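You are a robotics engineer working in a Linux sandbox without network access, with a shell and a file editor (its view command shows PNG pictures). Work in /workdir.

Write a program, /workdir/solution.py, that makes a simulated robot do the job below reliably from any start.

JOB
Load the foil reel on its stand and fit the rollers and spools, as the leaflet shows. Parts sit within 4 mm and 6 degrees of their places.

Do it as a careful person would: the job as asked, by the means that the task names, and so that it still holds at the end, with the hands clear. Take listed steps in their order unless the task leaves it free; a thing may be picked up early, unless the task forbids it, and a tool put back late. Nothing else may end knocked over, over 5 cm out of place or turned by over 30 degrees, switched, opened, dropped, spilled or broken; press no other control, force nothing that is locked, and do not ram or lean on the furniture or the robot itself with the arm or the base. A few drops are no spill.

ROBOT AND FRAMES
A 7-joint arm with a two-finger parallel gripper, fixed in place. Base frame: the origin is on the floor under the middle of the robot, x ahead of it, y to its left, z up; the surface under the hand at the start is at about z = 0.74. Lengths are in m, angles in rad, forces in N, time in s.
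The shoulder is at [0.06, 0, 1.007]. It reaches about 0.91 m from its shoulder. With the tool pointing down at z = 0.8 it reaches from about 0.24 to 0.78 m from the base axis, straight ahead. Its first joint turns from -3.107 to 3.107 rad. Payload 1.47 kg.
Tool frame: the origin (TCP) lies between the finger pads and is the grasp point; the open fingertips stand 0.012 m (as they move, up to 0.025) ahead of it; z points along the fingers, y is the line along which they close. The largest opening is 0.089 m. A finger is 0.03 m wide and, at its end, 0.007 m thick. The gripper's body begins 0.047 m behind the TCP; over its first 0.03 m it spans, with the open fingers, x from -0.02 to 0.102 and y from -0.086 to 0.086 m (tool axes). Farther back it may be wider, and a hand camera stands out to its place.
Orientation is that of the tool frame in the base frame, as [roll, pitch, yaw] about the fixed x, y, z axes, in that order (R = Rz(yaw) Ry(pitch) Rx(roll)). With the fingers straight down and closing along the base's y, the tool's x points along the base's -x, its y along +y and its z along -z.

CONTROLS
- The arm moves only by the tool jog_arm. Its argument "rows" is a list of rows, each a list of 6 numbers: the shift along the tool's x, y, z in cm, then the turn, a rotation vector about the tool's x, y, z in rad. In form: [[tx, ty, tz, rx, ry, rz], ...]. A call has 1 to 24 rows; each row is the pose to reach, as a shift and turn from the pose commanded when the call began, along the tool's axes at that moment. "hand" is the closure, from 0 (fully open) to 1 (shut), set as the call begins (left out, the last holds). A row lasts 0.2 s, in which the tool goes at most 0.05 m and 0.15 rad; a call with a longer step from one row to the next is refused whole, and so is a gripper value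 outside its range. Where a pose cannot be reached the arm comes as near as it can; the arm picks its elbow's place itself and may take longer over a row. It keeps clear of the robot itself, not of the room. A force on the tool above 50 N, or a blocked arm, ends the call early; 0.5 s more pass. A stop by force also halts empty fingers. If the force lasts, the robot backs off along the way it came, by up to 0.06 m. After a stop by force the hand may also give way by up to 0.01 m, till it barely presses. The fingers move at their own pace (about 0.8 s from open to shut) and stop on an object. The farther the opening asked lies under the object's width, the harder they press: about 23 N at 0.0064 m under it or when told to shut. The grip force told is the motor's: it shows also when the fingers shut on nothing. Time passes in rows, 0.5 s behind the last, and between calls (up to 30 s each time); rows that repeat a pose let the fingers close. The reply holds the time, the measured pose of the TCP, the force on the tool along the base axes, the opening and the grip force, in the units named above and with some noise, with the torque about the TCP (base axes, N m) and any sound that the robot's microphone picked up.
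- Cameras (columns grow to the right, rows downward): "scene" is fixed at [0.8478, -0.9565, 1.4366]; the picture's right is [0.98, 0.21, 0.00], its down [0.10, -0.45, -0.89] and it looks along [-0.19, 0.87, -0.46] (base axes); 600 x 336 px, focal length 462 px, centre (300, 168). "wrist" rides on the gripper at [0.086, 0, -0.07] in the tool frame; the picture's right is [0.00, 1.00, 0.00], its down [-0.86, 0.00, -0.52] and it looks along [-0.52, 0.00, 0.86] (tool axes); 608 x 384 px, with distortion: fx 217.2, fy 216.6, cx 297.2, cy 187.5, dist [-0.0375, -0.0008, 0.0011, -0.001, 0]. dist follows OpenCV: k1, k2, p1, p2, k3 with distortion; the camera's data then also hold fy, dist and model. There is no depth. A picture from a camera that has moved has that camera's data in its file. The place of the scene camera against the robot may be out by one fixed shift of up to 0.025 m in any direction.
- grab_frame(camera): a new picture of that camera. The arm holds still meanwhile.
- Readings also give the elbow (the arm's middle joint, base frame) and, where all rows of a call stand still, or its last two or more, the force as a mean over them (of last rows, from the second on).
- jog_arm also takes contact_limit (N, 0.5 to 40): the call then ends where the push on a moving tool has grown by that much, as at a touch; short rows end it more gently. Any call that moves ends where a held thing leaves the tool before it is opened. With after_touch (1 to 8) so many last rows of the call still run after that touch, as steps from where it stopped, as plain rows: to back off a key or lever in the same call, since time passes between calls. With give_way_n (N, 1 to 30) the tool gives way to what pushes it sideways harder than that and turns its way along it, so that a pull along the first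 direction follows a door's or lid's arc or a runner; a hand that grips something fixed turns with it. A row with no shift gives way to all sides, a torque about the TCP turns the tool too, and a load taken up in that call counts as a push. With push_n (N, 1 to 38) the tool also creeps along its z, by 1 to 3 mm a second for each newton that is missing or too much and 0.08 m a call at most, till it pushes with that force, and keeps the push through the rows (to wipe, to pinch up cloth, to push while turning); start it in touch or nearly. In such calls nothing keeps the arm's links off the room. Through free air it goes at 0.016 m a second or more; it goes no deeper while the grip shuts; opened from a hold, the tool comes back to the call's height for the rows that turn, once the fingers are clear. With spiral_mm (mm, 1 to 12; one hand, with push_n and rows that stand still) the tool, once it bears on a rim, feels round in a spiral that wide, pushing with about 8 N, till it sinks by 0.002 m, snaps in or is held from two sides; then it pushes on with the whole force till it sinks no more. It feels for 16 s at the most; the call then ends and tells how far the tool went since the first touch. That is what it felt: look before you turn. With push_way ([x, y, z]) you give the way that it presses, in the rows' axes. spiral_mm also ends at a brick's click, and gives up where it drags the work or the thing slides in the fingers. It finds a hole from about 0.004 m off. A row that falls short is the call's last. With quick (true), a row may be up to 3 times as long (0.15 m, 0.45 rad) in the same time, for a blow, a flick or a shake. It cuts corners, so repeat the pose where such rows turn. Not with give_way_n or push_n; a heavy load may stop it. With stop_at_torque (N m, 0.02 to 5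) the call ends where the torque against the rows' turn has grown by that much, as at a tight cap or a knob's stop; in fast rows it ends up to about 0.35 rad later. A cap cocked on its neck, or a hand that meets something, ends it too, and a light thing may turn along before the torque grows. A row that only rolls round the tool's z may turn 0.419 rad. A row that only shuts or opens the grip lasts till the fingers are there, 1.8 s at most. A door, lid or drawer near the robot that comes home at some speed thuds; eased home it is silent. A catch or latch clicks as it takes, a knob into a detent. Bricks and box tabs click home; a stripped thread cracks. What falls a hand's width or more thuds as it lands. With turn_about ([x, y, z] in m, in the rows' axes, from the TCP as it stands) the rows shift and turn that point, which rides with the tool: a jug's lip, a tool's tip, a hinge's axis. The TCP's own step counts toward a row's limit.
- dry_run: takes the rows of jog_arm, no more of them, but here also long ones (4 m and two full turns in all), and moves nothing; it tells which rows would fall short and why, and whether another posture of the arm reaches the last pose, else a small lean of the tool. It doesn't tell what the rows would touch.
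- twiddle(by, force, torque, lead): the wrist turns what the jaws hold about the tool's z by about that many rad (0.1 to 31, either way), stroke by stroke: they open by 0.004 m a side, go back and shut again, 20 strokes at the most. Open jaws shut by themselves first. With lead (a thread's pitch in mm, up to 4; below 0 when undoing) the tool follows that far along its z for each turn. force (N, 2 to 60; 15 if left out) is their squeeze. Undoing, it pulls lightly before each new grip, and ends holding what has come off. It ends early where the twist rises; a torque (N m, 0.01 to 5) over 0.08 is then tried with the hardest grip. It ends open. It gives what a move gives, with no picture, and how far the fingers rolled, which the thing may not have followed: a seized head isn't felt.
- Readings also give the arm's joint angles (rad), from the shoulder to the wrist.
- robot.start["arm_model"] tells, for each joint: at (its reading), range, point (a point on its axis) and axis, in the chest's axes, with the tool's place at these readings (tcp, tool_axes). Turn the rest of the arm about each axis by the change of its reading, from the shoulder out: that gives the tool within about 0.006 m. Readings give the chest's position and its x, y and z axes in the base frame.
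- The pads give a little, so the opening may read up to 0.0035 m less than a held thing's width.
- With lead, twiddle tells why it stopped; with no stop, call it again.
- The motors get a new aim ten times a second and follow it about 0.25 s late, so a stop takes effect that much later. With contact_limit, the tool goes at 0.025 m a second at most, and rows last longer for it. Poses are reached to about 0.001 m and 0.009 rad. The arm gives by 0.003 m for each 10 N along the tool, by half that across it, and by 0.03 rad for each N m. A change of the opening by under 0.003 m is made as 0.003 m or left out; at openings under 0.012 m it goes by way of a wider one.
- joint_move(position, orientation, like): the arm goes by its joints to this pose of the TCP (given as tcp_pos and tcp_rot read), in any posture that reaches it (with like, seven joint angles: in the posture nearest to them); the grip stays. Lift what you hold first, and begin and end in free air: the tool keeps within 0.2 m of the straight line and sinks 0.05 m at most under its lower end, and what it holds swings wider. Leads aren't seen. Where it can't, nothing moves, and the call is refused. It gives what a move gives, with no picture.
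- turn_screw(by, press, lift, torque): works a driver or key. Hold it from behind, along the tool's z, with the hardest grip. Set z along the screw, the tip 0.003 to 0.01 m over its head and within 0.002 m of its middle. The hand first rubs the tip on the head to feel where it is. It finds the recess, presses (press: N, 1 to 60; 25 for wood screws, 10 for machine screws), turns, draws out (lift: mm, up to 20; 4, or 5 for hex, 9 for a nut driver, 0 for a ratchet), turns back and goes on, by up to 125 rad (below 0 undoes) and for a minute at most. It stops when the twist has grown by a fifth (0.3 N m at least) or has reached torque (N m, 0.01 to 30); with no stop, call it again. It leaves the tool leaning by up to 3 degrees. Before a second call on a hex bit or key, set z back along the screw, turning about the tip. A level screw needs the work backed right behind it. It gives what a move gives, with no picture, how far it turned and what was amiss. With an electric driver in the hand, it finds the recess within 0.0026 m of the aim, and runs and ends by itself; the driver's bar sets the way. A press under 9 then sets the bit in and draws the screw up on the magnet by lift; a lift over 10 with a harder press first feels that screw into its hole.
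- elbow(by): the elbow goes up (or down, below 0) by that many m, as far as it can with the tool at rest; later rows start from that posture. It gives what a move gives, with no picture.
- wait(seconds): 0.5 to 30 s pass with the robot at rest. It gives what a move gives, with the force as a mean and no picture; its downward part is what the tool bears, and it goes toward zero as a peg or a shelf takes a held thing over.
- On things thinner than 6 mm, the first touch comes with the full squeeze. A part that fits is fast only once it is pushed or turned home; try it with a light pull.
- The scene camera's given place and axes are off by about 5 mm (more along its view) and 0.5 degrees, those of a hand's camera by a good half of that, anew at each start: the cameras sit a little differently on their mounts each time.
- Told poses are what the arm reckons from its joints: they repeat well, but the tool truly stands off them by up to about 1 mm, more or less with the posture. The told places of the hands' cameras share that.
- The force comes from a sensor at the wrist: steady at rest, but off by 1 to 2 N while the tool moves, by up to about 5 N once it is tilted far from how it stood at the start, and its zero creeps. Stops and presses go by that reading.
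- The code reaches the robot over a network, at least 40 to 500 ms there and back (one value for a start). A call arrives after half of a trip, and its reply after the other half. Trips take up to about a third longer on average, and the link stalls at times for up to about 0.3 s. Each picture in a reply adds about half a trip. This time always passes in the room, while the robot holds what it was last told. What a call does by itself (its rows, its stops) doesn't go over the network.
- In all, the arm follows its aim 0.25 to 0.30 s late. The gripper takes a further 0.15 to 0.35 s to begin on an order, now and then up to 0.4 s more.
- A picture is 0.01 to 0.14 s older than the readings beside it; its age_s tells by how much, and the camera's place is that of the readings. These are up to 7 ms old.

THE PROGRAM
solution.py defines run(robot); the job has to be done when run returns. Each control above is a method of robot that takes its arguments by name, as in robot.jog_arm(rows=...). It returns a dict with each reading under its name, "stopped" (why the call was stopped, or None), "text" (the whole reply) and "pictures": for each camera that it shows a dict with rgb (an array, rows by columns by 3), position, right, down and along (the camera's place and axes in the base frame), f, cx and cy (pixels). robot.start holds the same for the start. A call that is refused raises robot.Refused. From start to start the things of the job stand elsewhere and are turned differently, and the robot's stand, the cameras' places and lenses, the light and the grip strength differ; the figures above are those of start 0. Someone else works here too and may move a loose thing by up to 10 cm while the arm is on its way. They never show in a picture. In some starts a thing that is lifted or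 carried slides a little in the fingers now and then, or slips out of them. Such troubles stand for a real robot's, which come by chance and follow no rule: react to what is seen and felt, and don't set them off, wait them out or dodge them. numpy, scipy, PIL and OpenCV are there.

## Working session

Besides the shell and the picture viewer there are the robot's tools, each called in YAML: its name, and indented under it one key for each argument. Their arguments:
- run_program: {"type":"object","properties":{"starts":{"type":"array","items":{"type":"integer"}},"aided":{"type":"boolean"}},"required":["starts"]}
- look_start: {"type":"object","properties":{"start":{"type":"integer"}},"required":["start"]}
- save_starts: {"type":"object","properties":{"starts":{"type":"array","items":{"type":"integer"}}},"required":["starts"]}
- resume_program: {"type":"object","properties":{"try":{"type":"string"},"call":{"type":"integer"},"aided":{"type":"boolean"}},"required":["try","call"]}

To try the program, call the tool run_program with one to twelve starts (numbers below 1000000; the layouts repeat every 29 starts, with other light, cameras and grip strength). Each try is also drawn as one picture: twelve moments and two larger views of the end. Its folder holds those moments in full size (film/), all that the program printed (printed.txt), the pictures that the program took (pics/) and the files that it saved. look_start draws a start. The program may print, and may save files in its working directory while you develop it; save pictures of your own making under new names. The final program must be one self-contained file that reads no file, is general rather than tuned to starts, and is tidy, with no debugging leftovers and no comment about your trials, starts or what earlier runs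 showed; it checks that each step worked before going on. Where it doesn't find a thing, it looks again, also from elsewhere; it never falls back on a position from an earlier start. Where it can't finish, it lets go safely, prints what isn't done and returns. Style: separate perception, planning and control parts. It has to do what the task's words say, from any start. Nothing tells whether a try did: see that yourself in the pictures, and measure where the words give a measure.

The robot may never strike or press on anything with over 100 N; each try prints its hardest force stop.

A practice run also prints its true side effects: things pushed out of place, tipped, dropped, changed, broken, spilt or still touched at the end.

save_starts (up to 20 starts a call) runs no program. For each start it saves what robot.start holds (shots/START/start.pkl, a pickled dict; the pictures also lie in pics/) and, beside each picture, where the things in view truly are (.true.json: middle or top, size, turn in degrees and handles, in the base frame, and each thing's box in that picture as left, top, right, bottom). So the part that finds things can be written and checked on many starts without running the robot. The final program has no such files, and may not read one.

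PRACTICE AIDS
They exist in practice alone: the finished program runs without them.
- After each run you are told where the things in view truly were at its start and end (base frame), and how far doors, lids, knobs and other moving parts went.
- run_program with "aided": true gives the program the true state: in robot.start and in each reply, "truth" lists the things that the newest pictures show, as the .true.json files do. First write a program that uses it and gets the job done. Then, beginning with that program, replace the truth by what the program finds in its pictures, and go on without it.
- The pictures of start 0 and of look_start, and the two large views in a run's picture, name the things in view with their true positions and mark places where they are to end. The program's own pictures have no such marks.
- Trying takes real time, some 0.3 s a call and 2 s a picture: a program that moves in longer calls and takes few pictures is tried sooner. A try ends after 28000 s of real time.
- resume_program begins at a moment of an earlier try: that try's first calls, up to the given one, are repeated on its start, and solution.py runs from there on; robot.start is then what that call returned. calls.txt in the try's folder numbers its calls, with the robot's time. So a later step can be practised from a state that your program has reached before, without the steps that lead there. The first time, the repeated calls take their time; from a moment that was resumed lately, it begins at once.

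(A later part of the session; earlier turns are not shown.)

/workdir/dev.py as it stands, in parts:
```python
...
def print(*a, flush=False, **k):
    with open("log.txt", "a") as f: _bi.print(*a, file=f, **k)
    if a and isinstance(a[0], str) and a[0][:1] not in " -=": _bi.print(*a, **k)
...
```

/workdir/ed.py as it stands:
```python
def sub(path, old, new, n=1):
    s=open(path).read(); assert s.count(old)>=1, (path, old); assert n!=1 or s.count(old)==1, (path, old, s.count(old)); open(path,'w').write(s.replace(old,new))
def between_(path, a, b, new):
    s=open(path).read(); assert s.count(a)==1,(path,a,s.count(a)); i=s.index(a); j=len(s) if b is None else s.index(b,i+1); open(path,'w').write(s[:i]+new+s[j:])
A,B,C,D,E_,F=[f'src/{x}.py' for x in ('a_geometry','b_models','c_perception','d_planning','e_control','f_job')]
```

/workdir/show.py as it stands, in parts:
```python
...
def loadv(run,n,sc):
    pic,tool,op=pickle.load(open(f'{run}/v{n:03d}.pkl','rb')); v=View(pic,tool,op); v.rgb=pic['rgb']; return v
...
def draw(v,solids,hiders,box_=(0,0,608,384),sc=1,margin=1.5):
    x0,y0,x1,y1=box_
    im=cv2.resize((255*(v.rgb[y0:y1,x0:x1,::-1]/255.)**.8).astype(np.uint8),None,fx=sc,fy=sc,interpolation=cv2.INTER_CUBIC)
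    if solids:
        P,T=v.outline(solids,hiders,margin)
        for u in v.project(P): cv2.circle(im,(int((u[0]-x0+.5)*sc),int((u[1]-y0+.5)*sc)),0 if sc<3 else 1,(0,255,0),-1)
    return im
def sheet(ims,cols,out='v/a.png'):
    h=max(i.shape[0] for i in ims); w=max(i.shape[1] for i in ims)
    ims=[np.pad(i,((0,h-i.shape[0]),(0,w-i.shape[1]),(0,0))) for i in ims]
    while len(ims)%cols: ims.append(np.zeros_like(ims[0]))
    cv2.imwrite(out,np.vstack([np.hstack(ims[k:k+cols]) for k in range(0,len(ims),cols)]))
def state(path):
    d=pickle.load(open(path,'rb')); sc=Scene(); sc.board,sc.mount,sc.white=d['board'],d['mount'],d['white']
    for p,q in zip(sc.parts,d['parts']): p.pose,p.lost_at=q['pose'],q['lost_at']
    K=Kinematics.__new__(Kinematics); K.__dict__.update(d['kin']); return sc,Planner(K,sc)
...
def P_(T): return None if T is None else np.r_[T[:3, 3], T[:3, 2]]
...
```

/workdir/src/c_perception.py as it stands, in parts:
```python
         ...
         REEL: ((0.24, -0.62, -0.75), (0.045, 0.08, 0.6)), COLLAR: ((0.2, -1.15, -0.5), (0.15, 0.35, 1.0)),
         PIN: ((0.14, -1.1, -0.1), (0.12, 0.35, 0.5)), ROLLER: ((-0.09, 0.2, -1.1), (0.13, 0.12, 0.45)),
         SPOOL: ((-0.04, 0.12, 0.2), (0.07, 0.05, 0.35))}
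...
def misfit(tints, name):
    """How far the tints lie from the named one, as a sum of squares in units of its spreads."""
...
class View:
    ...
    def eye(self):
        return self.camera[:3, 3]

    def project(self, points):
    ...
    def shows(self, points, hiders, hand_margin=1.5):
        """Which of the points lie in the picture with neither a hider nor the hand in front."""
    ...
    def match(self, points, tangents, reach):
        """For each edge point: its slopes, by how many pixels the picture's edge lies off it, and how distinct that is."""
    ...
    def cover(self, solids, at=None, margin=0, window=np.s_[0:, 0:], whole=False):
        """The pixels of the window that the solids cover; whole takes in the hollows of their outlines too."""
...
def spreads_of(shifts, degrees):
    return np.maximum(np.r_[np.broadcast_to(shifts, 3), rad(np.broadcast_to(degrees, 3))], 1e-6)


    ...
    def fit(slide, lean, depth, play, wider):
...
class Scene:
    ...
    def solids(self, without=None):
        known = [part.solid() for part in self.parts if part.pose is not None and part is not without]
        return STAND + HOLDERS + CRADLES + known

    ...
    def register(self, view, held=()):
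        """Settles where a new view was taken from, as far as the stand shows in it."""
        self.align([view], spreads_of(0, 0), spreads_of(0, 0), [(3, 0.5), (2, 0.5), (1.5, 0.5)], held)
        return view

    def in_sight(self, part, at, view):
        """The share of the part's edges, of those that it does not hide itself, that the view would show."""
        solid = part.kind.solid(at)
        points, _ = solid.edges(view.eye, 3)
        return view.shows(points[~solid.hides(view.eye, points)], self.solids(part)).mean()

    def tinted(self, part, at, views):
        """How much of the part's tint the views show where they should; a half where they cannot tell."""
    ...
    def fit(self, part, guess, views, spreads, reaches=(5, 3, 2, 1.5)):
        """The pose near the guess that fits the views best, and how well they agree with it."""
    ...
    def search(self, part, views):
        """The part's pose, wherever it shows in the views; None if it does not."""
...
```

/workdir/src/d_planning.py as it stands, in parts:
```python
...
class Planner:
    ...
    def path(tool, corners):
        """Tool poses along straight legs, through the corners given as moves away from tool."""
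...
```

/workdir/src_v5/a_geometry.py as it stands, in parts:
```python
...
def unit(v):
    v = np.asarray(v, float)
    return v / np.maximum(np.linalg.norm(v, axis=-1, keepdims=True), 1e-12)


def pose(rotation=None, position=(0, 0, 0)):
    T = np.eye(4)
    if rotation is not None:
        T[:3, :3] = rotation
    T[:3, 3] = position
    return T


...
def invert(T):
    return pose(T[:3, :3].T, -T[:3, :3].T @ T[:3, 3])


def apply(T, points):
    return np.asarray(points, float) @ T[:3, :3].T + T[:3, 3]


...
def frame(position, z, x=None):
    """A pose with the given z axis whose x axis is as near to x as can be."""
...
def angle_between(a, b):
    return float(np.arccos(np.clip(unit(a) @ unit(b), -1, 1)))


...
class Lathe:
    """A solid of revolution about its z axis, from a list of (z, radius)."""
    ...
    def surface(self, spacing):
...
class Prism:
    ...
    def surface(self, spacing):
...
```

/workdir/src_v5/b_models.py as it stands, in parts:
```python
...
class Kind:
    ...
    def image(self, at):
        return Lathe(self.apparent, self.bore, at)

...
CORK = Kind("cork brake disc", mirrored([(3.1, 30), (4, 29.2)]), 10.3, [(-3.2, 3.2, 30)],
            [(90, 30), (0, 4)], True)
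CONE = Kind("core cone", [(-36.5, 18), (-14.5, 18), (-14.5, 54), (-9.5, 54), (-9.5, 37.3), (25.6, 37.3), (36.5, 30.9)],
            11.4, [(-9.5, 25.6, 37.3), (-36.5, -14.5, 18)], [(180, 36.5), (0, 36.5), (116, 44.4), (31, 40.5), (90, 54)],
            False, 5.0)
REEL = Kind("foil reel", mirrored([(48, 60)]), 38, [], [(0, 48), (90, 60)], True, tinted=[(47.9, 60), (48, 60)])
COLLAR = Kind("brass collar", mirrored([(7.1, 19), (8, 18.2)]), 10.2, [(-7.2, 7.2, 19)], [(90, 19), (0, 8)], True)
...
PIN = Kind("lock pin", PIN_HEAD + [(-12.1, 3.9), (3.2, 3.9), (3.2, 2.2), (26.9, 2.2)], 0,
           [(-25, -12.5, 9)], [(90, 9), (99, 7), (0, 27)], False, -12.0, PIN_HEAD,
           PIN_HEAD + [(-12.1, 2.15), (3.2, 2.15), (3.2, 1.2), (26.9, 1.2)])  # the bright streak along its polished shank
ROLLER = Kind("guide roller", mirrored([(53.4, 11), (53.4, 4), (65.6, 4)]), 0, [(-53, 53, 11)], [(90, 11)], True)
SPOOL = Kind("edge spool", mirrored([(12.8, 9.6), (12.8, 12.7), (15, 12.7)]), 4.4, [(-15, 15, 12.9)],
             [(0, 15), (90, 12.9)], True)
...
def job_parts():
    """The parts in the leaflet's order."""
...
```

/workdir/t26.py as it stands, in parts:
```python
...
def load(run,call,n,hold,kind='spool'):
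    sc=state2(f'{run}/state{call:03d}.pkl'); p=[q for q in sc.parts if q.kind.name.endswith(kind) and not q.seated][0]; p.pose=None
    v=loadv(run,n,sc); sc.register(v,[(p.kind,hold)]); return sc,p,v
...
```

```bash
cd /workdir && export OMP_NUM_THREADS=1 OPENBLAS_NUM_THREADS=1; cat > t33.py <<'E'
from show import *
run=sys.argv[1]; sc,pl=state(f'{run}/state{sys.argv[2]}.pkl'); part=sc.parts[int(sys.argv[3])]
a=eval(sys.argv[4]); part.pose=frame(a[:3],unit(np.array(a[3:],float)),Z if abs(a[5])<.9 else X)
ims=[]
for n in sys.argv[5:]:
    v=loadv(run,int(n),sc); sc.register(v); s=part.kind.image(part.pose)
    at,ag=sc.fit(part,part.pose,[v],spreads_of((4,4,.4),(.5,2,6)))
    print(n,round(sc.in_sight(part,part.pose,v),2),P_(at),round(ag,2),round(sc.tinted(part,at,[v]),2))
    s=part.kind.image(at); u=v.project(part.pose[:3,3]); x0,y0=int(np.clip(u[0]-120,0,368)),int(np.clip(u[1]-90,0,204))
    ims.append(draw(v,[s],sc.solids(part)+[s],(x0,y0,x0+240,y0+180),2))
sheet(ims,2)
E
python t33.py runs/028_start187 337 6 '[-118.2,20.95,22.92,.99,.11,0]' 53 54 55 60
```

```text
53 0.96 [-118.34   20.95   22.93    0.99    0.12   -0.  ] 0.49 0.86
54 0.96 [-118.09   20.89   22.93    0.99    0.11    0.01] 0.65 0.91
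55 1.0 [-118.41   21.05   22.89    0.99    0.12   -0.  ] 0.41 0.63
60 1.0 [-118.48   21.07   22.89    0.99    0.12   -0.01] 0.4 0.6
```

View /workdir/v/a.png

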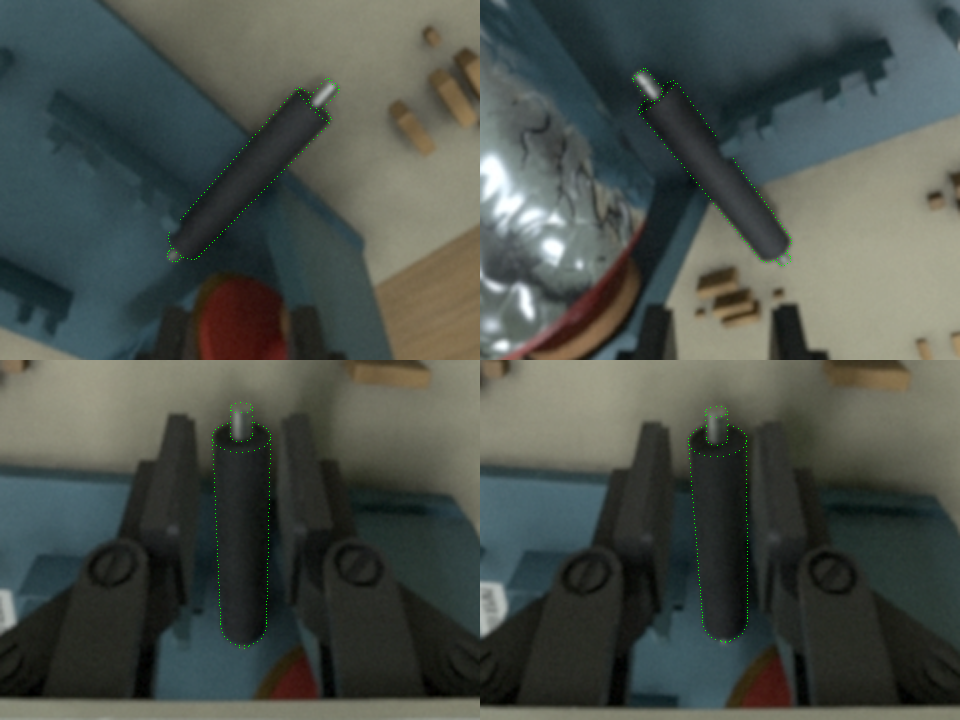

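```bash
cd /workdir && export OMP_NUM_THREADS=1 OPENBLAS_NUM_THREADS=1; cp -r src src_v6; cat > t34.py <<'E'
# benchmark of the search on views taken after drops
from show import *
import re,glob
KINDS={k.name:k for k in (CORK,CONE,REEL,COLLAR,PIN,ROLLER,SPOOL)}
EXTRA={('runs/028_start184',416):(7,[-186,-62,17,1,0,.115]),('runs/028_start187',319):(6,[-118.2,20.95,22.92,.99,.11,0]),('runs/028_start183',183):(1,[210.3,80.8,36.5,0,0,-1])}
def vec(s): return np.array([float(x) for x in s.split()])
def cases(pattern):
    out=[]
    for run in sorted(glob.glob(pattern)):
        if not os.path.exists(run+'/log.txt'): continue
        L=open(run+'/log.txt').read().split('\n')
        for i,l in enumerate(L):
            if 'slipped out' not in l: continue
            name=l.split(':')[0]; call=None; views=[]; last=None; ok=False
            for m in L[i+1:]:
                if m.startswith('-- call') and call is None: call=int(m.split()[2])
                if m.startswith('  view'): views.append(int(m.split()[1]))
                r=re.match(r'    check (.*) at=\[(.*?)\]',m)
                if r and r[1]==name: last=vec(r[2])
                if 'touched' in m or 'did not close' in m: break
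                if 'gripped' in m: ok=True; break
            if call is None or not os.path.exists(f'{run}/state{call:03d}.pkl'): continue
            d=pickle.load(open(f'{run}/state{call:03d}.pkl','rb')); ps=job_parts()
            ks=[k for k,q in enumerate(d['parts']) if q['pose'] is None and ps[k].kind.name==name]
            if (run,call) in EXTRA: k,last=EXTRA[run,call]; last=np.array(last,float)
            elif not ok or not ks or last is None: continue
            else: k=ks[0]
            out.append((run,call,k,last,views[:14]))
    return out
def judge(kind,at,true):
    if at is None: return '.'
    d=np.linalg.norm(at[:3,3]-true[:3,3]); a=np.degrees(angle_between(at[:3,2],true[:3,2])); a=min(a,180-a) if kind.reversible else a
    return 'Y' if d<5 and a<10 else 'n' if d<30 else 'X'
if __name__=='__main__':
    tot={}; want=sys.argv[2] if len(sys.argv)>2 else ''
    for run,call,k,a,views in cases(sys.argv[1]):
        sc,pl=state(f'{run}/state{call:03d}.pkl'); part=sc.parts[k]
        if want not in part.kind.name: continue
        true=frame(a[:3],unit(a[3:]),Z if abs(a[5])<.9 else X); res=''; t=time.time()
        for n in views:
            v=loadv(run,n,sc); sc.register(v)
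            if np.linalg.norm(v.eye-true[:3,3])<125 or sc.in_sight(part,true,v)<0.6 or np.linalg.norm(v.eye-true[:3,3])>420: continue
            j=judge(part.kind,sc.search(part,[v]),true); res+=f' {n}{j}'; tot.setdefault(part.kind.name,[]).append(j)
        print(run[5:],call,k,part.kind.name.split()[-1],a.round(1),res,f'{time.time()-t:.0f}s',flush=True)
    for k,v in tot.items(): print(k,{c:v.count(c) for c in 'Yn.X'})
E
(python t34.py 'runs/028*' > o1.txt &  python t34.py 'runs/02[0-7]*' > o2.txt; wait); cat o1.txt o2.txt
```

```text
028_start180 45 0 disc [-41.2 -38.8  41.9  -1.    0.   -0. ]  9Y 10Y 11Y 12Y 13Y 3s
028_start180 115 1 cone [237.  204.3  32.   -0.1  -0.9  -0.4]  20Y 21Y 22Y 6s
028_start180 262 4 collar [52.8 80.1 94.6  1.  -0.  -0. ]  39X 40X 41X 42X 44X 45. 46X 47X 49X 50. 51X 52X 23s
028_start180 352 5 pin [327.8  86.8   6.9  -0.7   0.7  -0.2]  59Y 60Y 61Y 62Y 63Y 11s
028_start180 441 6 roller [-329.4  -54.8   11.1    1.     0.     0. ]  71Y 72Y 73Y 74Y 4s
028_start183 42 0 disc [131.4 -19.    4.   -0.   -0.    1. ]  9Y 10Y 11Y 12Y 13Y 3s
028_start183 183 1 cone [210.3  80.8  36.5   0.    0.   -1. ]  27Y 28Y 29Y 30Y 31Y 32. 33Y 34Y 35Y 36. 37Y 38Y 39Y 40. 21s
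028_start184 39 0 disc [-186.2 -101.5   29.5   -1.    -0.    -0. ]  9Y 10Y 11Y 12Y 3s
028_start184 217 4 collar [55.  80.1 94.8  1.   0.  -0. ]  32X 33. 34X 35X 37X 38. 39X 40X 42X 43X 44X 45X 25s
028_start184 299 5 pin [317.9  23.3   7.2  -0.6   0.8  -0.1]  52Y 53Y 54Y 55Y 56Y 9s
028_start184 362 6 roller [-181.   -15.2   16.5    1.    -0.1    0.1]  61. 62n 63Y 64. 65. 10s
028_start184 416 7 roller [-186.   -62.    17.     1.     0.     0.1]  70X 71. 73. 75n 78. 79. 80. 81. 82. 21s
028_start186 46 0 disc [-37.6 -61.   41.9   1.    0.   -0. ]  10Y 11Y 12Y 13Y 14Y 4s
028_start187 43 0 disc [-151.7 -110.6   29.7   -1.     0.    -0. ]  9Y 10Y 11Y 12Y 13Y 5s
028_start187 254 5 pin [164.6 -19.1   9.    0.    1.    0. ]  40Y 41n 42Y 43Y 44Y 10s
028_start187 319 6 roller [-118.2   21.    22.9    1.     0.1    0. ]  49. 51Y 53X 54Y 55. 56Y 58X 59Y 60. 61Y 20s
028_start188 41 0 disc [-185.9 -101.6   29.9   -1.    -0.    -0. ]  9Y 10Y 11Y 12Y 3s
028_start188 104 1 cone [-176.6  122.7   43.6    0.8   -0.4   -0.4]  17Y 18Y 19Y 20Y 21Y 8s
028_start188 404 5 pin [189.7  14.3   8.9   0.   -1.    0. ]  58n 59Y 60Y 61Y 62Y 8s
028_start188 469 6 roller [-255.7  -16.    11.1    1.    -0.     0. ]  68Y 69Y 70Y 71Y 72Y 6s
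028_start188 499 6 roller [-137.9  -14.3   35.6    0.9    0.1    0.5]  73Y 74. 75. 76. 77X 78n 79. 81. 16s
028_start188 579 6 roller [-135.   -11.5   36.6   -0.9   -0.    -0.5]  101Y 102X 105X 107. 108. 109n 110X 111. 112Y 113. 21s
cork brake disc {'Y': 28, 'n': 0, '.': 0, 'X': 0}
core cone {'Y': 19, 'n': 0, '.': 3, 'X': 0}
brass collar {'Y': 0, 'n': 0, '.': 4, 'X': 20}
lock pin {'Y': 18, 'n': 2, '.': 0, 'X': 0}
guide roller {'Y': 18, 'n': 4, '.': 22, 'X': 7}
020_start122 109 2 reel [-297.5  225.    42.9    0.     0.1    1. ]  17. 18. 19. 25. 26Y 27. 28. 29. 11s
020_start122 385 6 roller [-292.3  -56.3   10.7   -1.     0.    -0. ]  70X 71Y 79Y 80Y 81Y 82Y 83Y 8s
020_start122 493 8 spool [172.5  31.   14.8  -0.   -0.    1. ]  93Y 94Y 95Y 96Y 97Y 9s
020_start129 240 5 pin [ 62.8 -36.8  19.2  -0.8  -0.6  -0.2]  35n 36Y 37n 38Y 39Y 8s
020_start129 267 5 pin [134.2 -77.9   7.1  -1.    0.   -0.1]  40Y 42Y 43Y 44Y 8s
020_start129 324 5 pin [151.6 -83.9   6.8  -0.9  -0.3  -0.1]  49Y 51Y 52Y 53X 8s
020_start129 580 9 spool [114.  -58.8  14.6  -0.   -0.    1. ]  80Y 81Y 82Y 83Y 84X 8s
020_start138 119 1 cone [294.   30.5  43.8  -0.6  -0.7  -0.4]  21Y 22Y 23Y 24Y 10s
020_start138 149 1 cone [131.4 100.2  40.4   0.3   0.4   0.9]  25Y 26Y 27Y 28Y 29Y 12s
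025_start150 108 2 reel [-336.1   70.5   59.    -1.    -0.     0. ]  17Y 18Y 19Y 20Y 21. 10s
025_start160 332 6 roller [-330.5  -55.1   11.2    1.    -0.    -0. ]  57Y 58Y 59Y 60Y 3s
025_start162 323 8 spool [206.1 -24.4  11.9  -0.7   0.7   0. ]  49Y 50Y 51Y 52Y 53X 10s
025_start164 71 1 cone [-61.4 207.8  32.1  -0.3  -0.8  -0.4]  13Y 14Y 15Y 16Y 17Y 7s
027_start169 107 2 reel [-357.   167.7   49.     0.     0.1    1. ]  17Y 19. 20Y 21. 7s
027_start169 175 3 cone [350.7 -83.4  53.7  -1.   -0.   -0. ]  28Y 29Y 30Y 31Y 6s
027_start169 235 4 collar [241.7   0.1   7.7  -0.    0.    1. ]  38. 40X 42Y 43. 44Y 45Y 46Y 8s
027_start169 279 4 collar [123.3 -16.6   7.6  -0.    0.    1. ]  47Y 48X 49Y 50Y 51Y 11s
027_start169 400 7 roller [-188.5  -61.8   16.4    1.    -0.     0.1]  65. 66Y 67. 68. 69. 7s
027_start173 108 2 reel [-332.8  107.2   52.8    0.1   -0.     1. ]  17Y 18. 19Y 20Y 21Y 10s
027_start173 368 8 spool [144.3  17.6  14.7   0.   -0.    1. ]  54Y 55Y 56Y 57Y 58Y 6s
027_start173 429 9 spool [223.2 101.9  14.5  -0.   -0.    1. ]  64Y 65Y 66Y 67Y 68. 6s
027_start178 112 2 reel [-227.5  194.4   46.1   -0.     0.2    1. ]  18Y 19. 20. 21. 22. 13s
foil reel {'Y': 12, 'n': 0, '.': 15, 'X': 0}
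guide roller {'Y': 11, 'n': 0, '.': 4, 'X': 1}
edge spool {'Y': 22, 'n': 0, '.': 1, 'X': 2}
lock pin {'Y': 10, 'n': 2, '.': 0, 'X': 1}
core cone {'Y': 18, 'n': 0, '.': 0, 'X': 0}
brass collar {'Y': 8, 'n': 0, '.': 2, 'X': 2}
```

```bash
cd /workdir && export OMP_NUM_THREADS=1 OPENBLAS_NUM_THREADS=1; f(){ grep -v "^    \(register\|trace\|opening\|settle\|fit_held\|swing\)" $1; }; f runs/028_start184/log.txt | sed -n '/FORCED DROP brass/,/^-- call.*pin/p' | cut -c1-150 | head -50;  python t33.py runs/028_start184 217 4 '[55,80.1,94.8,1,0,0]' 32 33 34 35
```

```text
    FORCED DROP brass collar [55.82 80.26 95.37  1.    0.    0.  ]
brass collar: it slipped out of the fingers.
-- call 217 t=514: brass collar
  view 32 t=517
  view 33 t=521
    check edge spool at=[211.43  61.12  15.63   0.     0.     1.  ] d=[0.28 0.05 0.63] agree=0.83
  view 34 t=525
  view 35 t=528
    check edge spool at=[210.74  60.74  16.45  -0.01  -0.01   1.  ] d=[-0.41 -0.34  1.45] agree=0.8
    check brass collar at=[54.96 80.12 94.7   1.    0.01 -0.01] d=[ 0.03 -0.04  0.12] agree=0.69
== brass collar 1.7s G0.0 w38.0 [ 0.    0.    3.08 -1.    0.    0.  ] take z[-0.01 -0.   -1.  ] x[-1.   -0.01  0.01] c1.3 leave z[ 0. -0. -1.] x[-1. -
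  view 36 t=535
    check brass collar at=None d=None agree=0.69
brass collar: it is not where it was.
-- call 231 t=535: brass collar
  view 37 t=539
  view 38 t=543
    check edge spool at=[211.35  61.26  15.97   0.     0.     1.  ] d=[0.2  0.19 0.97] agree=0.81
  view 39 t=547
  view 40 t=551
    check edge spool at=[210.68  60.73  16.46  -0.01  -0.01   1.  ] d=[-0.47 -0.34  1.46] agree=0.78
    check brass collar at=[54.92 80.13 94.64  1.    0.01 -0.01] d=[-0.06 -0.02  0.08] agree=0.7
== brass collar 1.4s G0.0 w38.0 [ 0.    0.    3.08 -1.    0.    0.  ] take z[-0.01 -0.   -1.  ] x[-1.   -0.01  0.01] c1.3 leave z[ 0. -0. -1.] x[-1. -
  view 41 t=558
    check brass collar at=None d=None agree=0.7
brass collar: it is not where it was.
-- call 245 t=558: brass collar
  view 42 t=562
  view 43 t=566
    check edge spool at=[211.62  61.11  15.46  -0.     0.     1.  ] d=[0.47 0.04 0.46] agree=0.83
  view 44 t=570
  view 45 t=574
    check edge spool at=[210.66  60.72  16.42  -0.01  -0.01   1.  ] d=[-0.49 -0.36  1.42] agree=0.81
    check brass collar at=[54.95 80.14 94.65  1.    0.01 -0.  ] d=[-0.13 -0.11  0.04] agree=0.69
== brass collar 2.1s G0.0 w38.0 [ 0.    0.    9.08 -1.    0.    0.  ] take z[-0. -0. -1.] x[-1.   -0.01  0.  ] c1.3 leave z[ 0. -0. -1.] x[-1. -0. -0.
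  view 46 t=579
    check brass collar at=[55.17 80.05 94.64  1.   -0.   -0.01] d=[ 0.22 -0.09 -0.01] agree=0.8
    check brass collar at=[55.   80.09 94.78  1.    0.01 -0.  ] d=[-0.17  0.04  0.14] agree=0.71
    gripped opening=36.7 force=[0.  0.5 0.2] q=[ 0.59  1.    0.02  0.85 -0.02  1.3  -1.76]
    insert left=0.3 free=True push=[ 5.37  0.56 -0.2 ] beside=[ 0.   -0.05 -0.02]
  view 47 t=598
    check brass collar at=None d=None agree=0.71
  view 48 t=604
    check brass collar at=[51.11 80.43 94.76  1.   -0.01 -0.01] d=[ 0.09  0.15 -0.22] agree=0.74
    confirm errors=[0.41 0.27 0.56] seated=True
-- call 274 t=604: lock pin
32 0.73 [54.81 80.22 94.77  1.    0.02 -0.01] 0.66 0.52
33 0.88 [55.03 80.16 94.74  1.    0.01 -0.  ] 0.72 0.77
34 0.88 [54.98 80.11 94.79  1.    0.   -0.01] 0.75 0.7
35 0.87 [55.03 80.1  94.75  1.    0.01 -0.  ] 0.62 0.41
```

View /workdir/v/a.png

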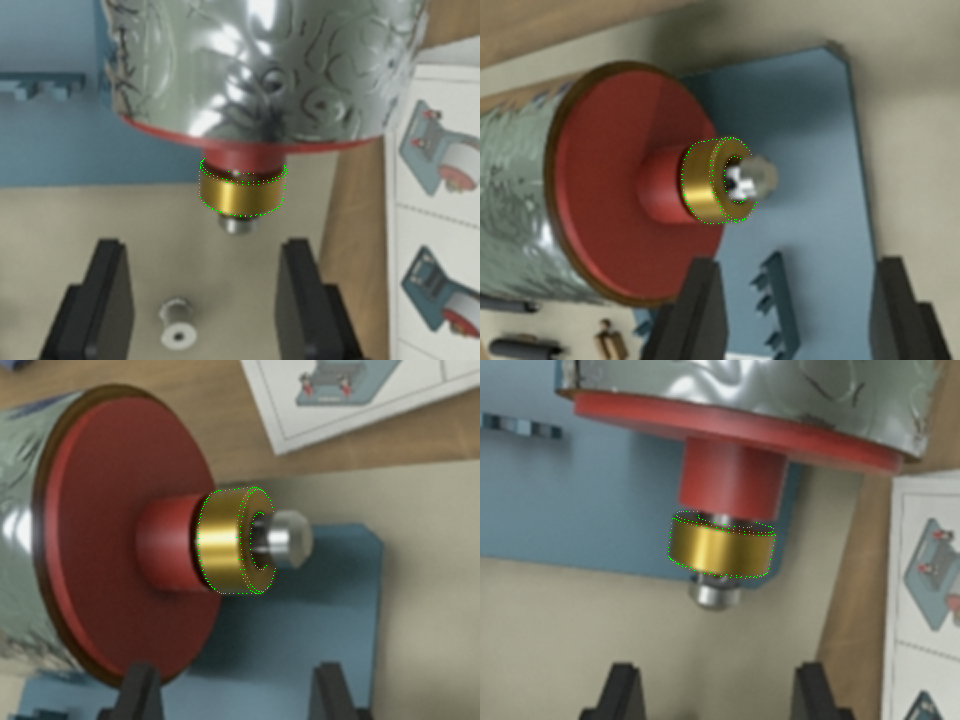

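```bash
cd /workdir && export OMP_NUM_THREADS=1 OPENBLAS_NUM_THREADS=1; cat > t35.py <<'E'
from t34 import *
R=[];Pl=[]
for run,call,k,a,views in cases('runs/02*'):
    sc,pl=state(f'{run}/state{call:03d}.pkl'); part=sc.parts[k]
    if part.kind is not ROLLER: continue
    part.pose=frame(a[:3],unit(a[3:]),Z)
    r=[];p=[]
    for n in views[:6]:
        v=loadv(run,n,sc); sc.register(v)
        pts=apply(part.pose,Lathe([(-45,10),(45,10)]).surface(2)); pts=pts[np.abs(apply(invert(part.pose),pts)[:,2])<44]
        c=part.pose[:3,3]; nrm=pts-c-((pts-c)@part.pose[:3,2])[:,None]*part.pose[:3,2]
        pts=pts[np.sum(unit(nrm)*unit(v.eye-pts),1)>0.6]
        px=np.round(v.project(pts[v.shows(pts,sc.solids(part))])).astype(int); r.append(v.tint[px[:,1],px[:,0]]-sc.white)
        g=np.array([(x,y,12.1) for x in range(-128,90,3) for y in range(-80,125,3)],float)
        m=cv2.dilate(v.cover([s for s in sc.solids() if s.corners[:,2].max()>13]).astype(np.uint8),np.ones((5,5),np.uint8))
        px=np.round(v.project(g[v.shows(g,sc.solids(),5)])).astype(int); px=px[m[px[:,1],px[:,0]]==0]; p.append(v.tint[px[:,1],px[:,0]]-sc.white)
    r=np.vstack(r);p=np.vstack(p); R.append(r);Pl.append(p)
    print(run[5:],call,'roller',np.percentile(r,[5,50,95],axis=0).T.ravel(),'\n      plate',np.percentile(p,[5,50,95],axis=0).T.ravel(), 'pass',round(np.mean(misfit(r,ROLLER)<3.2),2),round(np.mean(misfit(p,ROLLER)<3.2),2))
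R=np.vstack(R);Pl=np.vstack(Pl)
im=np.full((500,1000,3),255,np.uint8)
for D,c in ((Pl[::5],(200,100,0)),(R,(0,0,200))):
    for t in D:
        cv2.circle(im,(int(350+t[0]*500),int(400-t[1]*500)),0,c,-1); cv2.circle(im,(int(850+t[0]*500),int(50-t[2]*180)),0,c,-1)
cv2.imwrite('v/a.png',im)
E
python t35.py
```

```text
020_start122 385 roller [-0.12 -0.09 -0.07  0.15  0.2   0.22 -1.32 -0.87 -0.66] 
      plate [-0.45 -0.42 -0.27  0.25  0.29  0.31 -1.11 -0.41 -0.28] pass 1.0 0.0
025_start160 332 roller [-0.1  -0.08 -0.06  0.11  0.18  0.21 -1.58 -1.12 -0.74] 
      plate [-0.43 -0.4  -0.33  0.22  0.28  0.3  -1.2  -0.6  -0.4 ] pass 0.98 0.0
027_start169 400 roller [-0.12 -0.08 -0.06  0.1   0.18  0.22 -1.72 -1.18 -0.76] 
      plate [-0.43 -0.36 -0.22  0.2   0.27  0.3  -1.39 -0.69 -0.22] pass 0.97 0.1
028_start180 441 roller [-0.12 -0.08 -0.06  0.13  0.19  0.22 -1.65 -1.01 -0.68] 
      plate [-0.44 -0.43 -0.4   0.24  0.29  0.3  -1.27 -0.37 -0.25] pass 0.97 0.0
028_start184 362 roller [-0.12 -0.1  -0.08  0.13  0.19  0.22 -1.67 -1.15 -0.87] 
      plate [-0.44 -0.41 -0.22  0.2   0.27  0.29 -1.49 -0.61 -0.23] pass 0.97 0.03
028_start184 416 roller [-0.11 -0.09 -0.08  0.15  0.2   0.21 -1.73 -1.01 -0.81] 
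      plate [-0.44 -0.36 -0.22  0.23  0.27  0.3  -1.27 -0.52 -0.16] pass 0.97 0.07
028_start187 319 roller [-0.14 -0.1  -0.07  0.18  0.21  0.24 -1.6  -1.16 -0.79] 
      plate [-0.45 -0.35 -0.21  0.23  0.27  0.29 -1.2  -0.56 -0.06] pass 1.0 0.02
028_start188 469 roller [-0.11 -0.08 -0.06  0.14  0.19  0.22 -1.71 -1.14 -0.73] 
      plate [-0.44 -0.38 -0.23  0.2   0.27  0.3  -1.43 -0.69 -0.34] pass 0.97 0.05
028_start188 499 roller [-0.11 -0.09 -0.08  0.16  0.2   0.23 -1.5  -1.17 -0.91] 
      plate [-0.44 -0.4  -0.23  0.24  0.28  0.3  -1.28 -0.54 -0.17] pass 0.98 0.06
028_start188 579 roller [-0.12 -0.09 -0.06  0.11  0.2   0.22 -2.04 -1.4  -1.05] 
      plate [-0.44 -0.34 -0.21  0.17  0.27  0.31 -1.63 -0.57 -0.21] pass 0.9 0.11
```

View /workdir/v/a.png

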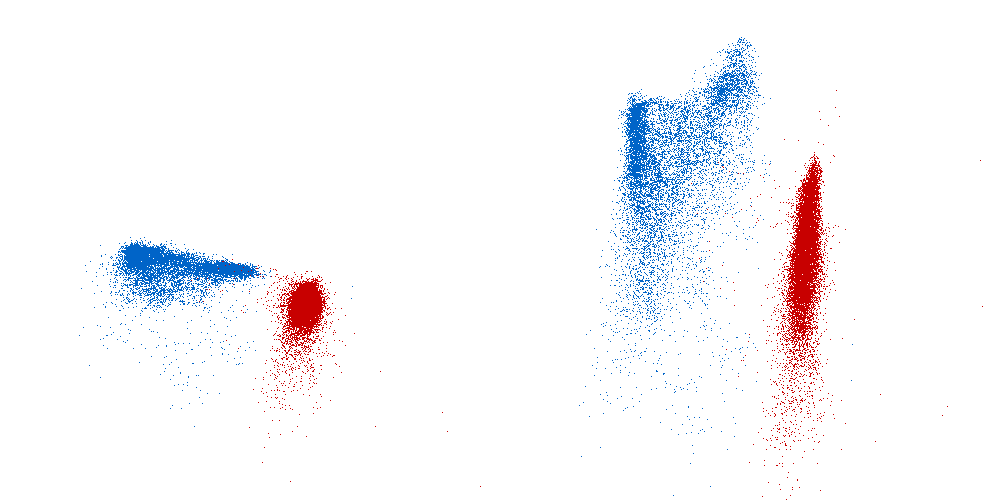

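```bash
cd /workdir && export OMP_NUM_THREADS=1 OPENBLAS_NUM_THREADS=1; python - <<'E'
from ed import *
sub(C,"ROLLER: ((-0.09, 0.2, -1.1), (0.13, 0.12, 0.45))","ROLLER: ((-0.09, 0.18, -1.2), (0.045, 0.06, 0.5))")
E
(python t34.py 'runs/028*' roller > o1.txt &  python t34.py 'runs/02[0-7]*' roller > o2.txt; wait); cat o1.txt o2.txt; ls t*.py | tr '\n' ' '; grep -l guess_boards t*.py; grep -l find_board t*.py
```

```text
028_start180 441 6 roller [-329.4  -54.8   11.1    1.     0.     0. ]  71Y 72Y 73Y 74Y 4s
028_start184 362 6 roller [-181.   -15.2   16.5    1.    -0.1    0.1]  61Y 62n 63Y 64Y 65Y 7s
028_start184 416 7 roller [-186.   -62.    17.     1.     0.     0.1]  70Y 71Y 73Y 75n 78Y 79Y 80Y 81Y 82Y 12s
028_start187 319 6 roller [-118.2   21.    22.9    1.     0.1    0. ]  49Y 51Y 53Y 54Y 55. 56Y 58Y 59Y 60. 61Y 14s
028_start188 469 6 roller [-255.7  -16.    11.1    1.    -0.     0. ]  68Y 69Y 70Y 71Y 72Y 5s
028_start188 499 6 roller [-137.9  -14.3   35.6    0.9    0.1    0.5]  73n 74n 75Y 76Y 77. 78Y 79n 81. 14s
028_start188 579 6 roller [-135.   -11.5   36.6   -0.9   -0.    -0.5]  101Y 102Y 105n 107Y 108Y 109n 110n 111Y 112Y 113. 16s
guide roller {'Y': 38, 'n': 8, '.': 5, 'X': 0}
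020_start122 385 6 roller [-292.3  -56.3   10.7   -1.     0.    -0. ]  70X 71Y 79Y 80Y 81Y 82Y 83Y 8s
025_start160 332 6 roller [-330.5  -55.1   11.2    1.    -0.    -0. ]  57Y 58Y 59Y 60Y 4s
027_start169 400 7 roller [-188.5  -61.8   16.4    1.    -0.     0.1]  65Y 66Y 67Y 68Y 69Y 5s
guide roller {'Y': 15, 'n': 0, '.': 0, 'X': 1}
t1.py t10.py t11.py t12.py t13.py t14.py t15.py t16.py t17.py t18.py t19.py t2.py t20.py t21.py t22.py t23.py t24.py t25.py t26.py t27.py t28.py t3.py t30.py t31.py t32.py t33.py t34.py t35.py t4.py t5.py t6.py t7.py t8.py t9.py tab.py tboard.py tcal.py tcol.py tdbg.py tik.py tmc.py tplan.py tre.py treel.py tscene.py tboard.py
tboard.py
tcal.py
```

```bash
cd /workdir && cat tmc.py; sed -n 20,40p tscene.py; cat tboard.py | head -30; grep "^== core" runs/028_start188/log.txt | cut -c1-180
```

```text
from show import *
# tmc.py seed count part...   random dropped poses
seed,count=int(sys.argv[1]),int(sys.argv[2]); rng=np.random.default_rng(seed); bad=[]
from show import _p
def desc(m): return f"z{m.tool[:3,2].round(1).tolist()} c{m.cost:.1f}"
for k in map(int,sys.argv[3:]):
  for n in range(count):
    i=int(rng.integers(29)); st,ts,th=load(i); sc=Scene(); sc.board=ts.board; sc.parts=ts.parts
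    for p in sc.parts[:k]: p.pose=p.seat
    p=sc.parts[k]; src=(p.pose if p.pose is not None else p.seat)[:3,3]; dst=p.seat[:3,3]+(120*X if p.threaded else 0)
    for _ in range(1000):
        tilt,h=p.kind.rests[n%len(p.kind.rests)]
        xy=(src+rng.random()*(dst-src)+rng.normal(size=3)*60)*[1,1,0]
        if abs(xy[0])>425 or abs(xy[1])>165: continue
        at=shift(xy+(support_height(xy)+h)*Z)@turn(rng.uniform(0,6.283)*Z)@turn(rad(tilt)*Y)
        pts=apply(at,p.kind.cloud)
        if min(s.distance(pts).min() for s in sc.solids(p) if s.reach>3)>-0.3: break
    p.pose=at; P=Planner(Kinematics(st),sc); t=time.time()
    r=P.plan(p); how='direct'
    if r is None: r=P.relocation(p); how='reloc'
    s=f'{p.kind.name[-6:]}{k} L{i} tilt{tilt} at{at[:3,3].round().astype(int).tolist()} z{at[:3,2].round(1).tolist()} {time.time()-t:.0f}s '
    if r is None: s+='NONE'; pickle.dump((i,k,at),open(f'/tmp/bad_{seed}_{k}_{n}.pkl','wb')); s+=f' bad_{seed}_{k}_{n}'
    else:
        s+=f'{how} G{r[0].cost:.1f} w{r[0].width:.0f} {desc(r[1])} | {desc(r[2])}'
        if how=='reloc': s+=f' -> {_p(r[2].tool@r[0].hold).round(1).tolist()}'
    print(s,flush=True)
    sp=[p for p in sc.parts if p.kind is SPOOL]
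    for t in th:
        c=1000*np.array(t['centre']); y=rad(t['yaw']+90); d=np.array([np.cos(y),np.sin(y),0])
        if 'spool' in t['name'] and sp: sp.pop(0).pose=Bi@frame(c,Z if t['tilt']<45 or t['tilt']>135 else d,Z)
        if 'pin' in t['name']:
            tl=rad(t['tilt']); sc.parts[5].pose=Bi@frame(c,d*np.sin(tl)-Z*np.cos(tl),Z)
    return st,sc,th
from tscene import *
for i in list(range(34))+[58,59]:
    st,sc,th=load(i); s=f'{i:2d} '
    for c in('scene','wrist'):
        t=time.time(); v=View(st['pictures'][c],tool_pose(st) if c=='wrist' else None); g=guess_boards(v)
        if not g: s+=' none'; continue
        e=invert(sc.board)@g[0][1]; s+=f' | {c} {g[0][0]:.2f} ({g[1][0] if len(g)>1 else 0:.2f}) err {e[:2,3].round()} {np.degrees(turn_vector(e)[2]):.1f} {time.time()-t:.1f}s'
    S=Scene(); t=time.time(); ok=S.find_board(v); e=invert(sc.board)@S.board
    print(s,'|',ok,e[:3,3].round(1),np.degrees(turn_vector(e)).round(1),np.round(S.align([v],spreads_of(0,0),spreads_of(0,0),(2,)),2),f'{time.time()-t:.1f}s',flush=True)
== core cone 1.3s G1.3 w74.6 [15.05  0.   10.66 -1.    0.    0.  ] take z[-0. -0. -1.] x[-1. -0.  0.] c0.0 leave z[ 0. -0. -1.] x[-1. -0. -0.] c0.0
== core cone 0.7s NONE
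== core cone 3.5s G1.2 w36.0 [-32.5    0.    17.76  -1.     0.     0.  ] take z[-0.5  -0.15 -0.85] x[-0.83  0.36  0.43] c0.6 leave z[ 0. -0. -1.] x[-1. -0. -0.] c0.2
== core cone 0.6s NONE
== core cone 4.7s G1.8 w36.0 [-36.5    0.    14.26  -1.     0.     0.  ] take z[0.15 0.99 0.07] x[-0.43 -0.    0.9 ] c1.2 leave z[ 0. -0. -1.] x[-1. -0. -0.] c0.2
== core cone 0.7s NONE
== core cone 4.6s G1.2 w36.0 [-32.5    0.    14.26  -1.     0.     0.  ] take z[-0.44  0.81 -0.38] x[-0.75 -0.1   0.65] c1.0 leave z[ 0. -0. -1.] x[-1. -0. -0.] c0.4
== core cone 0.6s G1.3 w74.6 [15.05  0.   10.66 -1.    0.    0.  ] take z[-0. -0. -1.] x[-1. -0.  0.] c0.0 leave z[ 0. -0. -1.] x[-1. -0. -0.] c0.0
== core cone 0.8s G1.2 w36.0 [-32.5    0.    17.76  -1.     0.     0.  ] take z[ 0. -0. -1.] x[ 1.   -0.01  0.  ] c0.2 leave z[-0.  0. -1.] x[ 1.  0. -0.] c0.1
```

```bash
cd /workdir && f(){ grep -v "^    \(register\|trace\|opening\|settle\|fit_held\|swing\|check edge\|check guide\|check cork\|check foil\)" $1; }; f runs/028_start188/log.txt | sed -n '/^-- call 104/,/^-- call 254/p' | cut -c1-130 | grep -v "^== " | head -70
```

```text
-- call 104 t=250: core cone
  view 17 t=252
  view 18 t=256
    search core cone at=[-176.83  122.61   44.16    0.83   -0.36   -0.42] t=1.02
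  view 19 t=266
  view 20 t=273
    check core cone at=[-176.51  122.66   43.63    0.83   -0.36   -0.43] d=[0. 0. 0.] agree=0.71
  view 21 t=289
    check core cone at=[-176.74  122.89   43.84    0.83   -0.36   -0.43] d=[-0.23  0.22  0.2 ] agree=0.79
    check core cone at=[-176.63  122.71   43.62    0.83   -0.36   -0.43] d=[ 0.12 -0.18 -0.22] agree=0.73
    gripped opening=35.6 force=[ 0.1 -0.2 -0.5] q=[ 0.68  0.96  0.06  1.06  0.47  1.35 -1.46]
  view 22 t=309
    held d=[-0.05  0.1   0.13  0.    0.39  0.46] agree=0.13 t=29.96
    STOP stopped in row 8: the force on the tool changed by as much as was aske [-0.4, 0.0, -1.8]
-- call 139 t=348: core cone
  view 23 t=357
    check core cone at=None d=None agree=0.09
    search core cone at=[-172.77   69.21   56.67    0.43    0.     -0.9 ] t=1.83
  view 24 t=367
  view 25 t=369
    check core cone at=[-173.15   69.45   56.35    0.43    0.     -0.9 ] d=[-0. -0.  0.] agree=0.8
  view 26 t=396
    check core cone at=[-173.43   68.99   56.64    0.43   -0.     -0.91] d=[-0.29 -0.45  0.29] agree=0.8
    check core cone at=[-173.19   69.39   56.45    0.43    0.     -0.9 ] d=[ 0.24  0.4  -0.2 ] agree=0.79
    gripped opening=35.6 force=[-0.5 -0.1  0.3] q=[ 1.1   0.57 -0.01  2.42 -2.68  1.51  2.64]
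  view 27 t=429
    held d=[ 0.07  0.46  0.25 -0.    0.27 -0.19] agree=0.09 t=30.28
    STOP stopped in row 8: the force on the tool changed by as much as was aske [-0.2, -0.2, -2.1]
-- call 179 t=468: core cone
  view 28 t=478
    check core cone at=None d=None agree=0.1
    search core cone at=[-176.63   65.98   50.65    0.75    0.1    -0.65] t=1.21
  view 29 t=488
  view 30 t=492
    check core cone at=[-177.1    65.93   50.57    0.75    0.1    -0.65] d=[-0.  0. -0.] agree=0.72
  view 31 t=515
    check core cone at=[-177.17   65.65   50.7     0.75    0.1    -0.65] d=[-0.07 -0.28  0.13] agree=0.78
    check core cone at=[-177.1    65.84   50.6     0.75    0.1    -0.65] d=[ 0.06  0.19 -0.1 ] agree=0.73
    gripped opening=36.0 force=[-0.5 -0.8 -0.4] q=[ 0.89  0.36 -0.13  2.34  2.46  0.84  2.7 ]
  view 32 t=554
    held d=[ 0.27  0.65  1.13  0.    1.47 -0.14] agree=0.11 t=32.04
    STOP stopped in row 10: the force on the tool changed by as much as was ask [-0.2, -0.5, -2.4]
-- call 219 t=597: core cone
  view 33 t=606
    check core cone at=[-215.63   68.02   53.91    1.      0.     -0.  ] d=[-0.15 -1.6  -0.09] agree=0.78
  view 34 t=618
    check core cone at=[-216.07   68.14   54.27    1.      0.     -0.  ] d=[-0.44  0.12  0.36] agree=0.8
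    check core cone at=[-215.92   68.14   53.93    1.      0.     -0.  ] d=[ 0.16  0.   -0.34] agree=0.76
    gripped opening=74.3 force=[-0.4  0.2 -0.3] q=[ 0.86  0.54  0.06  1.75 -0.04  0.84 -1.42]
  view 35 t=648
    held d=[-0.17  0.81 -0.34  0.    0.04  0.08] agree=0.81 t=0.13
    insert left=183.91 free=True push=[-0.    0.14 -0.1 ] beside=[ 0.   -0.5   0.14]
    insert left=169.7 free=True push=[ 0.14 -0.   -0.3 ] beside=[0.   0.29 0.27]
    insert left=155.91 free=True push=[-0.  -0.  -0.1] beside=[ 0.   -0.05  0.2 ]
    insert left=110.58 free=True push=[ 0.64 -0.35  1.7 ] beside=[ 0.    0.49 -0.01]
    insert left=65.47 free=True push=[-0.63 -0.07  1.9 ] beside=[ 0.    0.39 -0.12]
    insert left=20.99 free=True push=[0.36 0.5  0.6 ] beside=[ 0.    0.21 -0.13]
    insert left=7.56 free=True push=[-0.    0.28 -0.5 ] beside=[0.   0.08 0.6 ]
    insert left=0.7 free=True push=[ 5.38 -0.99  1.29] beside=[0.   0.58 0.22]
  view 36 t=694
    check core cone at=[-70.55  80.3   94.72   1.    -0.     0.  ] d=[-0.38 -0.74 -0.49] agree=0.83
    confirm errors=[0.25 0.28 0.13] seated=True
-- call 254 t=694: foil reel
```

```bash
cd /workdir && export OMP_NUM_THREADS=1 OPENBLAS_NUM_THREADS=1; cat > t36.py <<'E'
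from show import *
run=sys.argv[1]; sc,pl=state(f'{run}/state{sys.argv[2]}.pkl'); c=np.array(eval(sys.argv[3]),float); w=int(sys.argv[4]); ims=[]
for n in sys.argv[5:]:
    v=loadv(run,int(n),sc); sc.register(v); u=v.project(c); x0,y0=int(np.clip(u[0]-w,0,608-2*w)),int(np.clip(u[1]-w*.75,0,384-1.5*w))
    ims.append(draw(v,[],[],(x0,y0,x0+2*w,y0+int(1.5*w)),320/(2*w))); print(n,v.eye.round())
sheet(ims,3)
E
python t36.py runs/028_start188 104 '[-212,70,20]' 64 13 14 15 17 18 19 23 24 33; grep -n "view 1[2-6] " runs/028_start188/log.txt
```

```text
13 [191.  83. 181.]
14 [-11.  81. 222.]
15 [-122.  -22.  244.]
17 [-266.   42.  267.]
18 [-71. 131. 259.]
19 [-128.    1.  235.]
23 [-122.  -21.  245.]
24 [-265.  -27.  247.]
33 [-121.  -22.  245.]
62:  view 12 t=135
70:  view 13 t=159
83:  view 14 t=203
88:  view 15 t=208
96:  view 16 t=221
```

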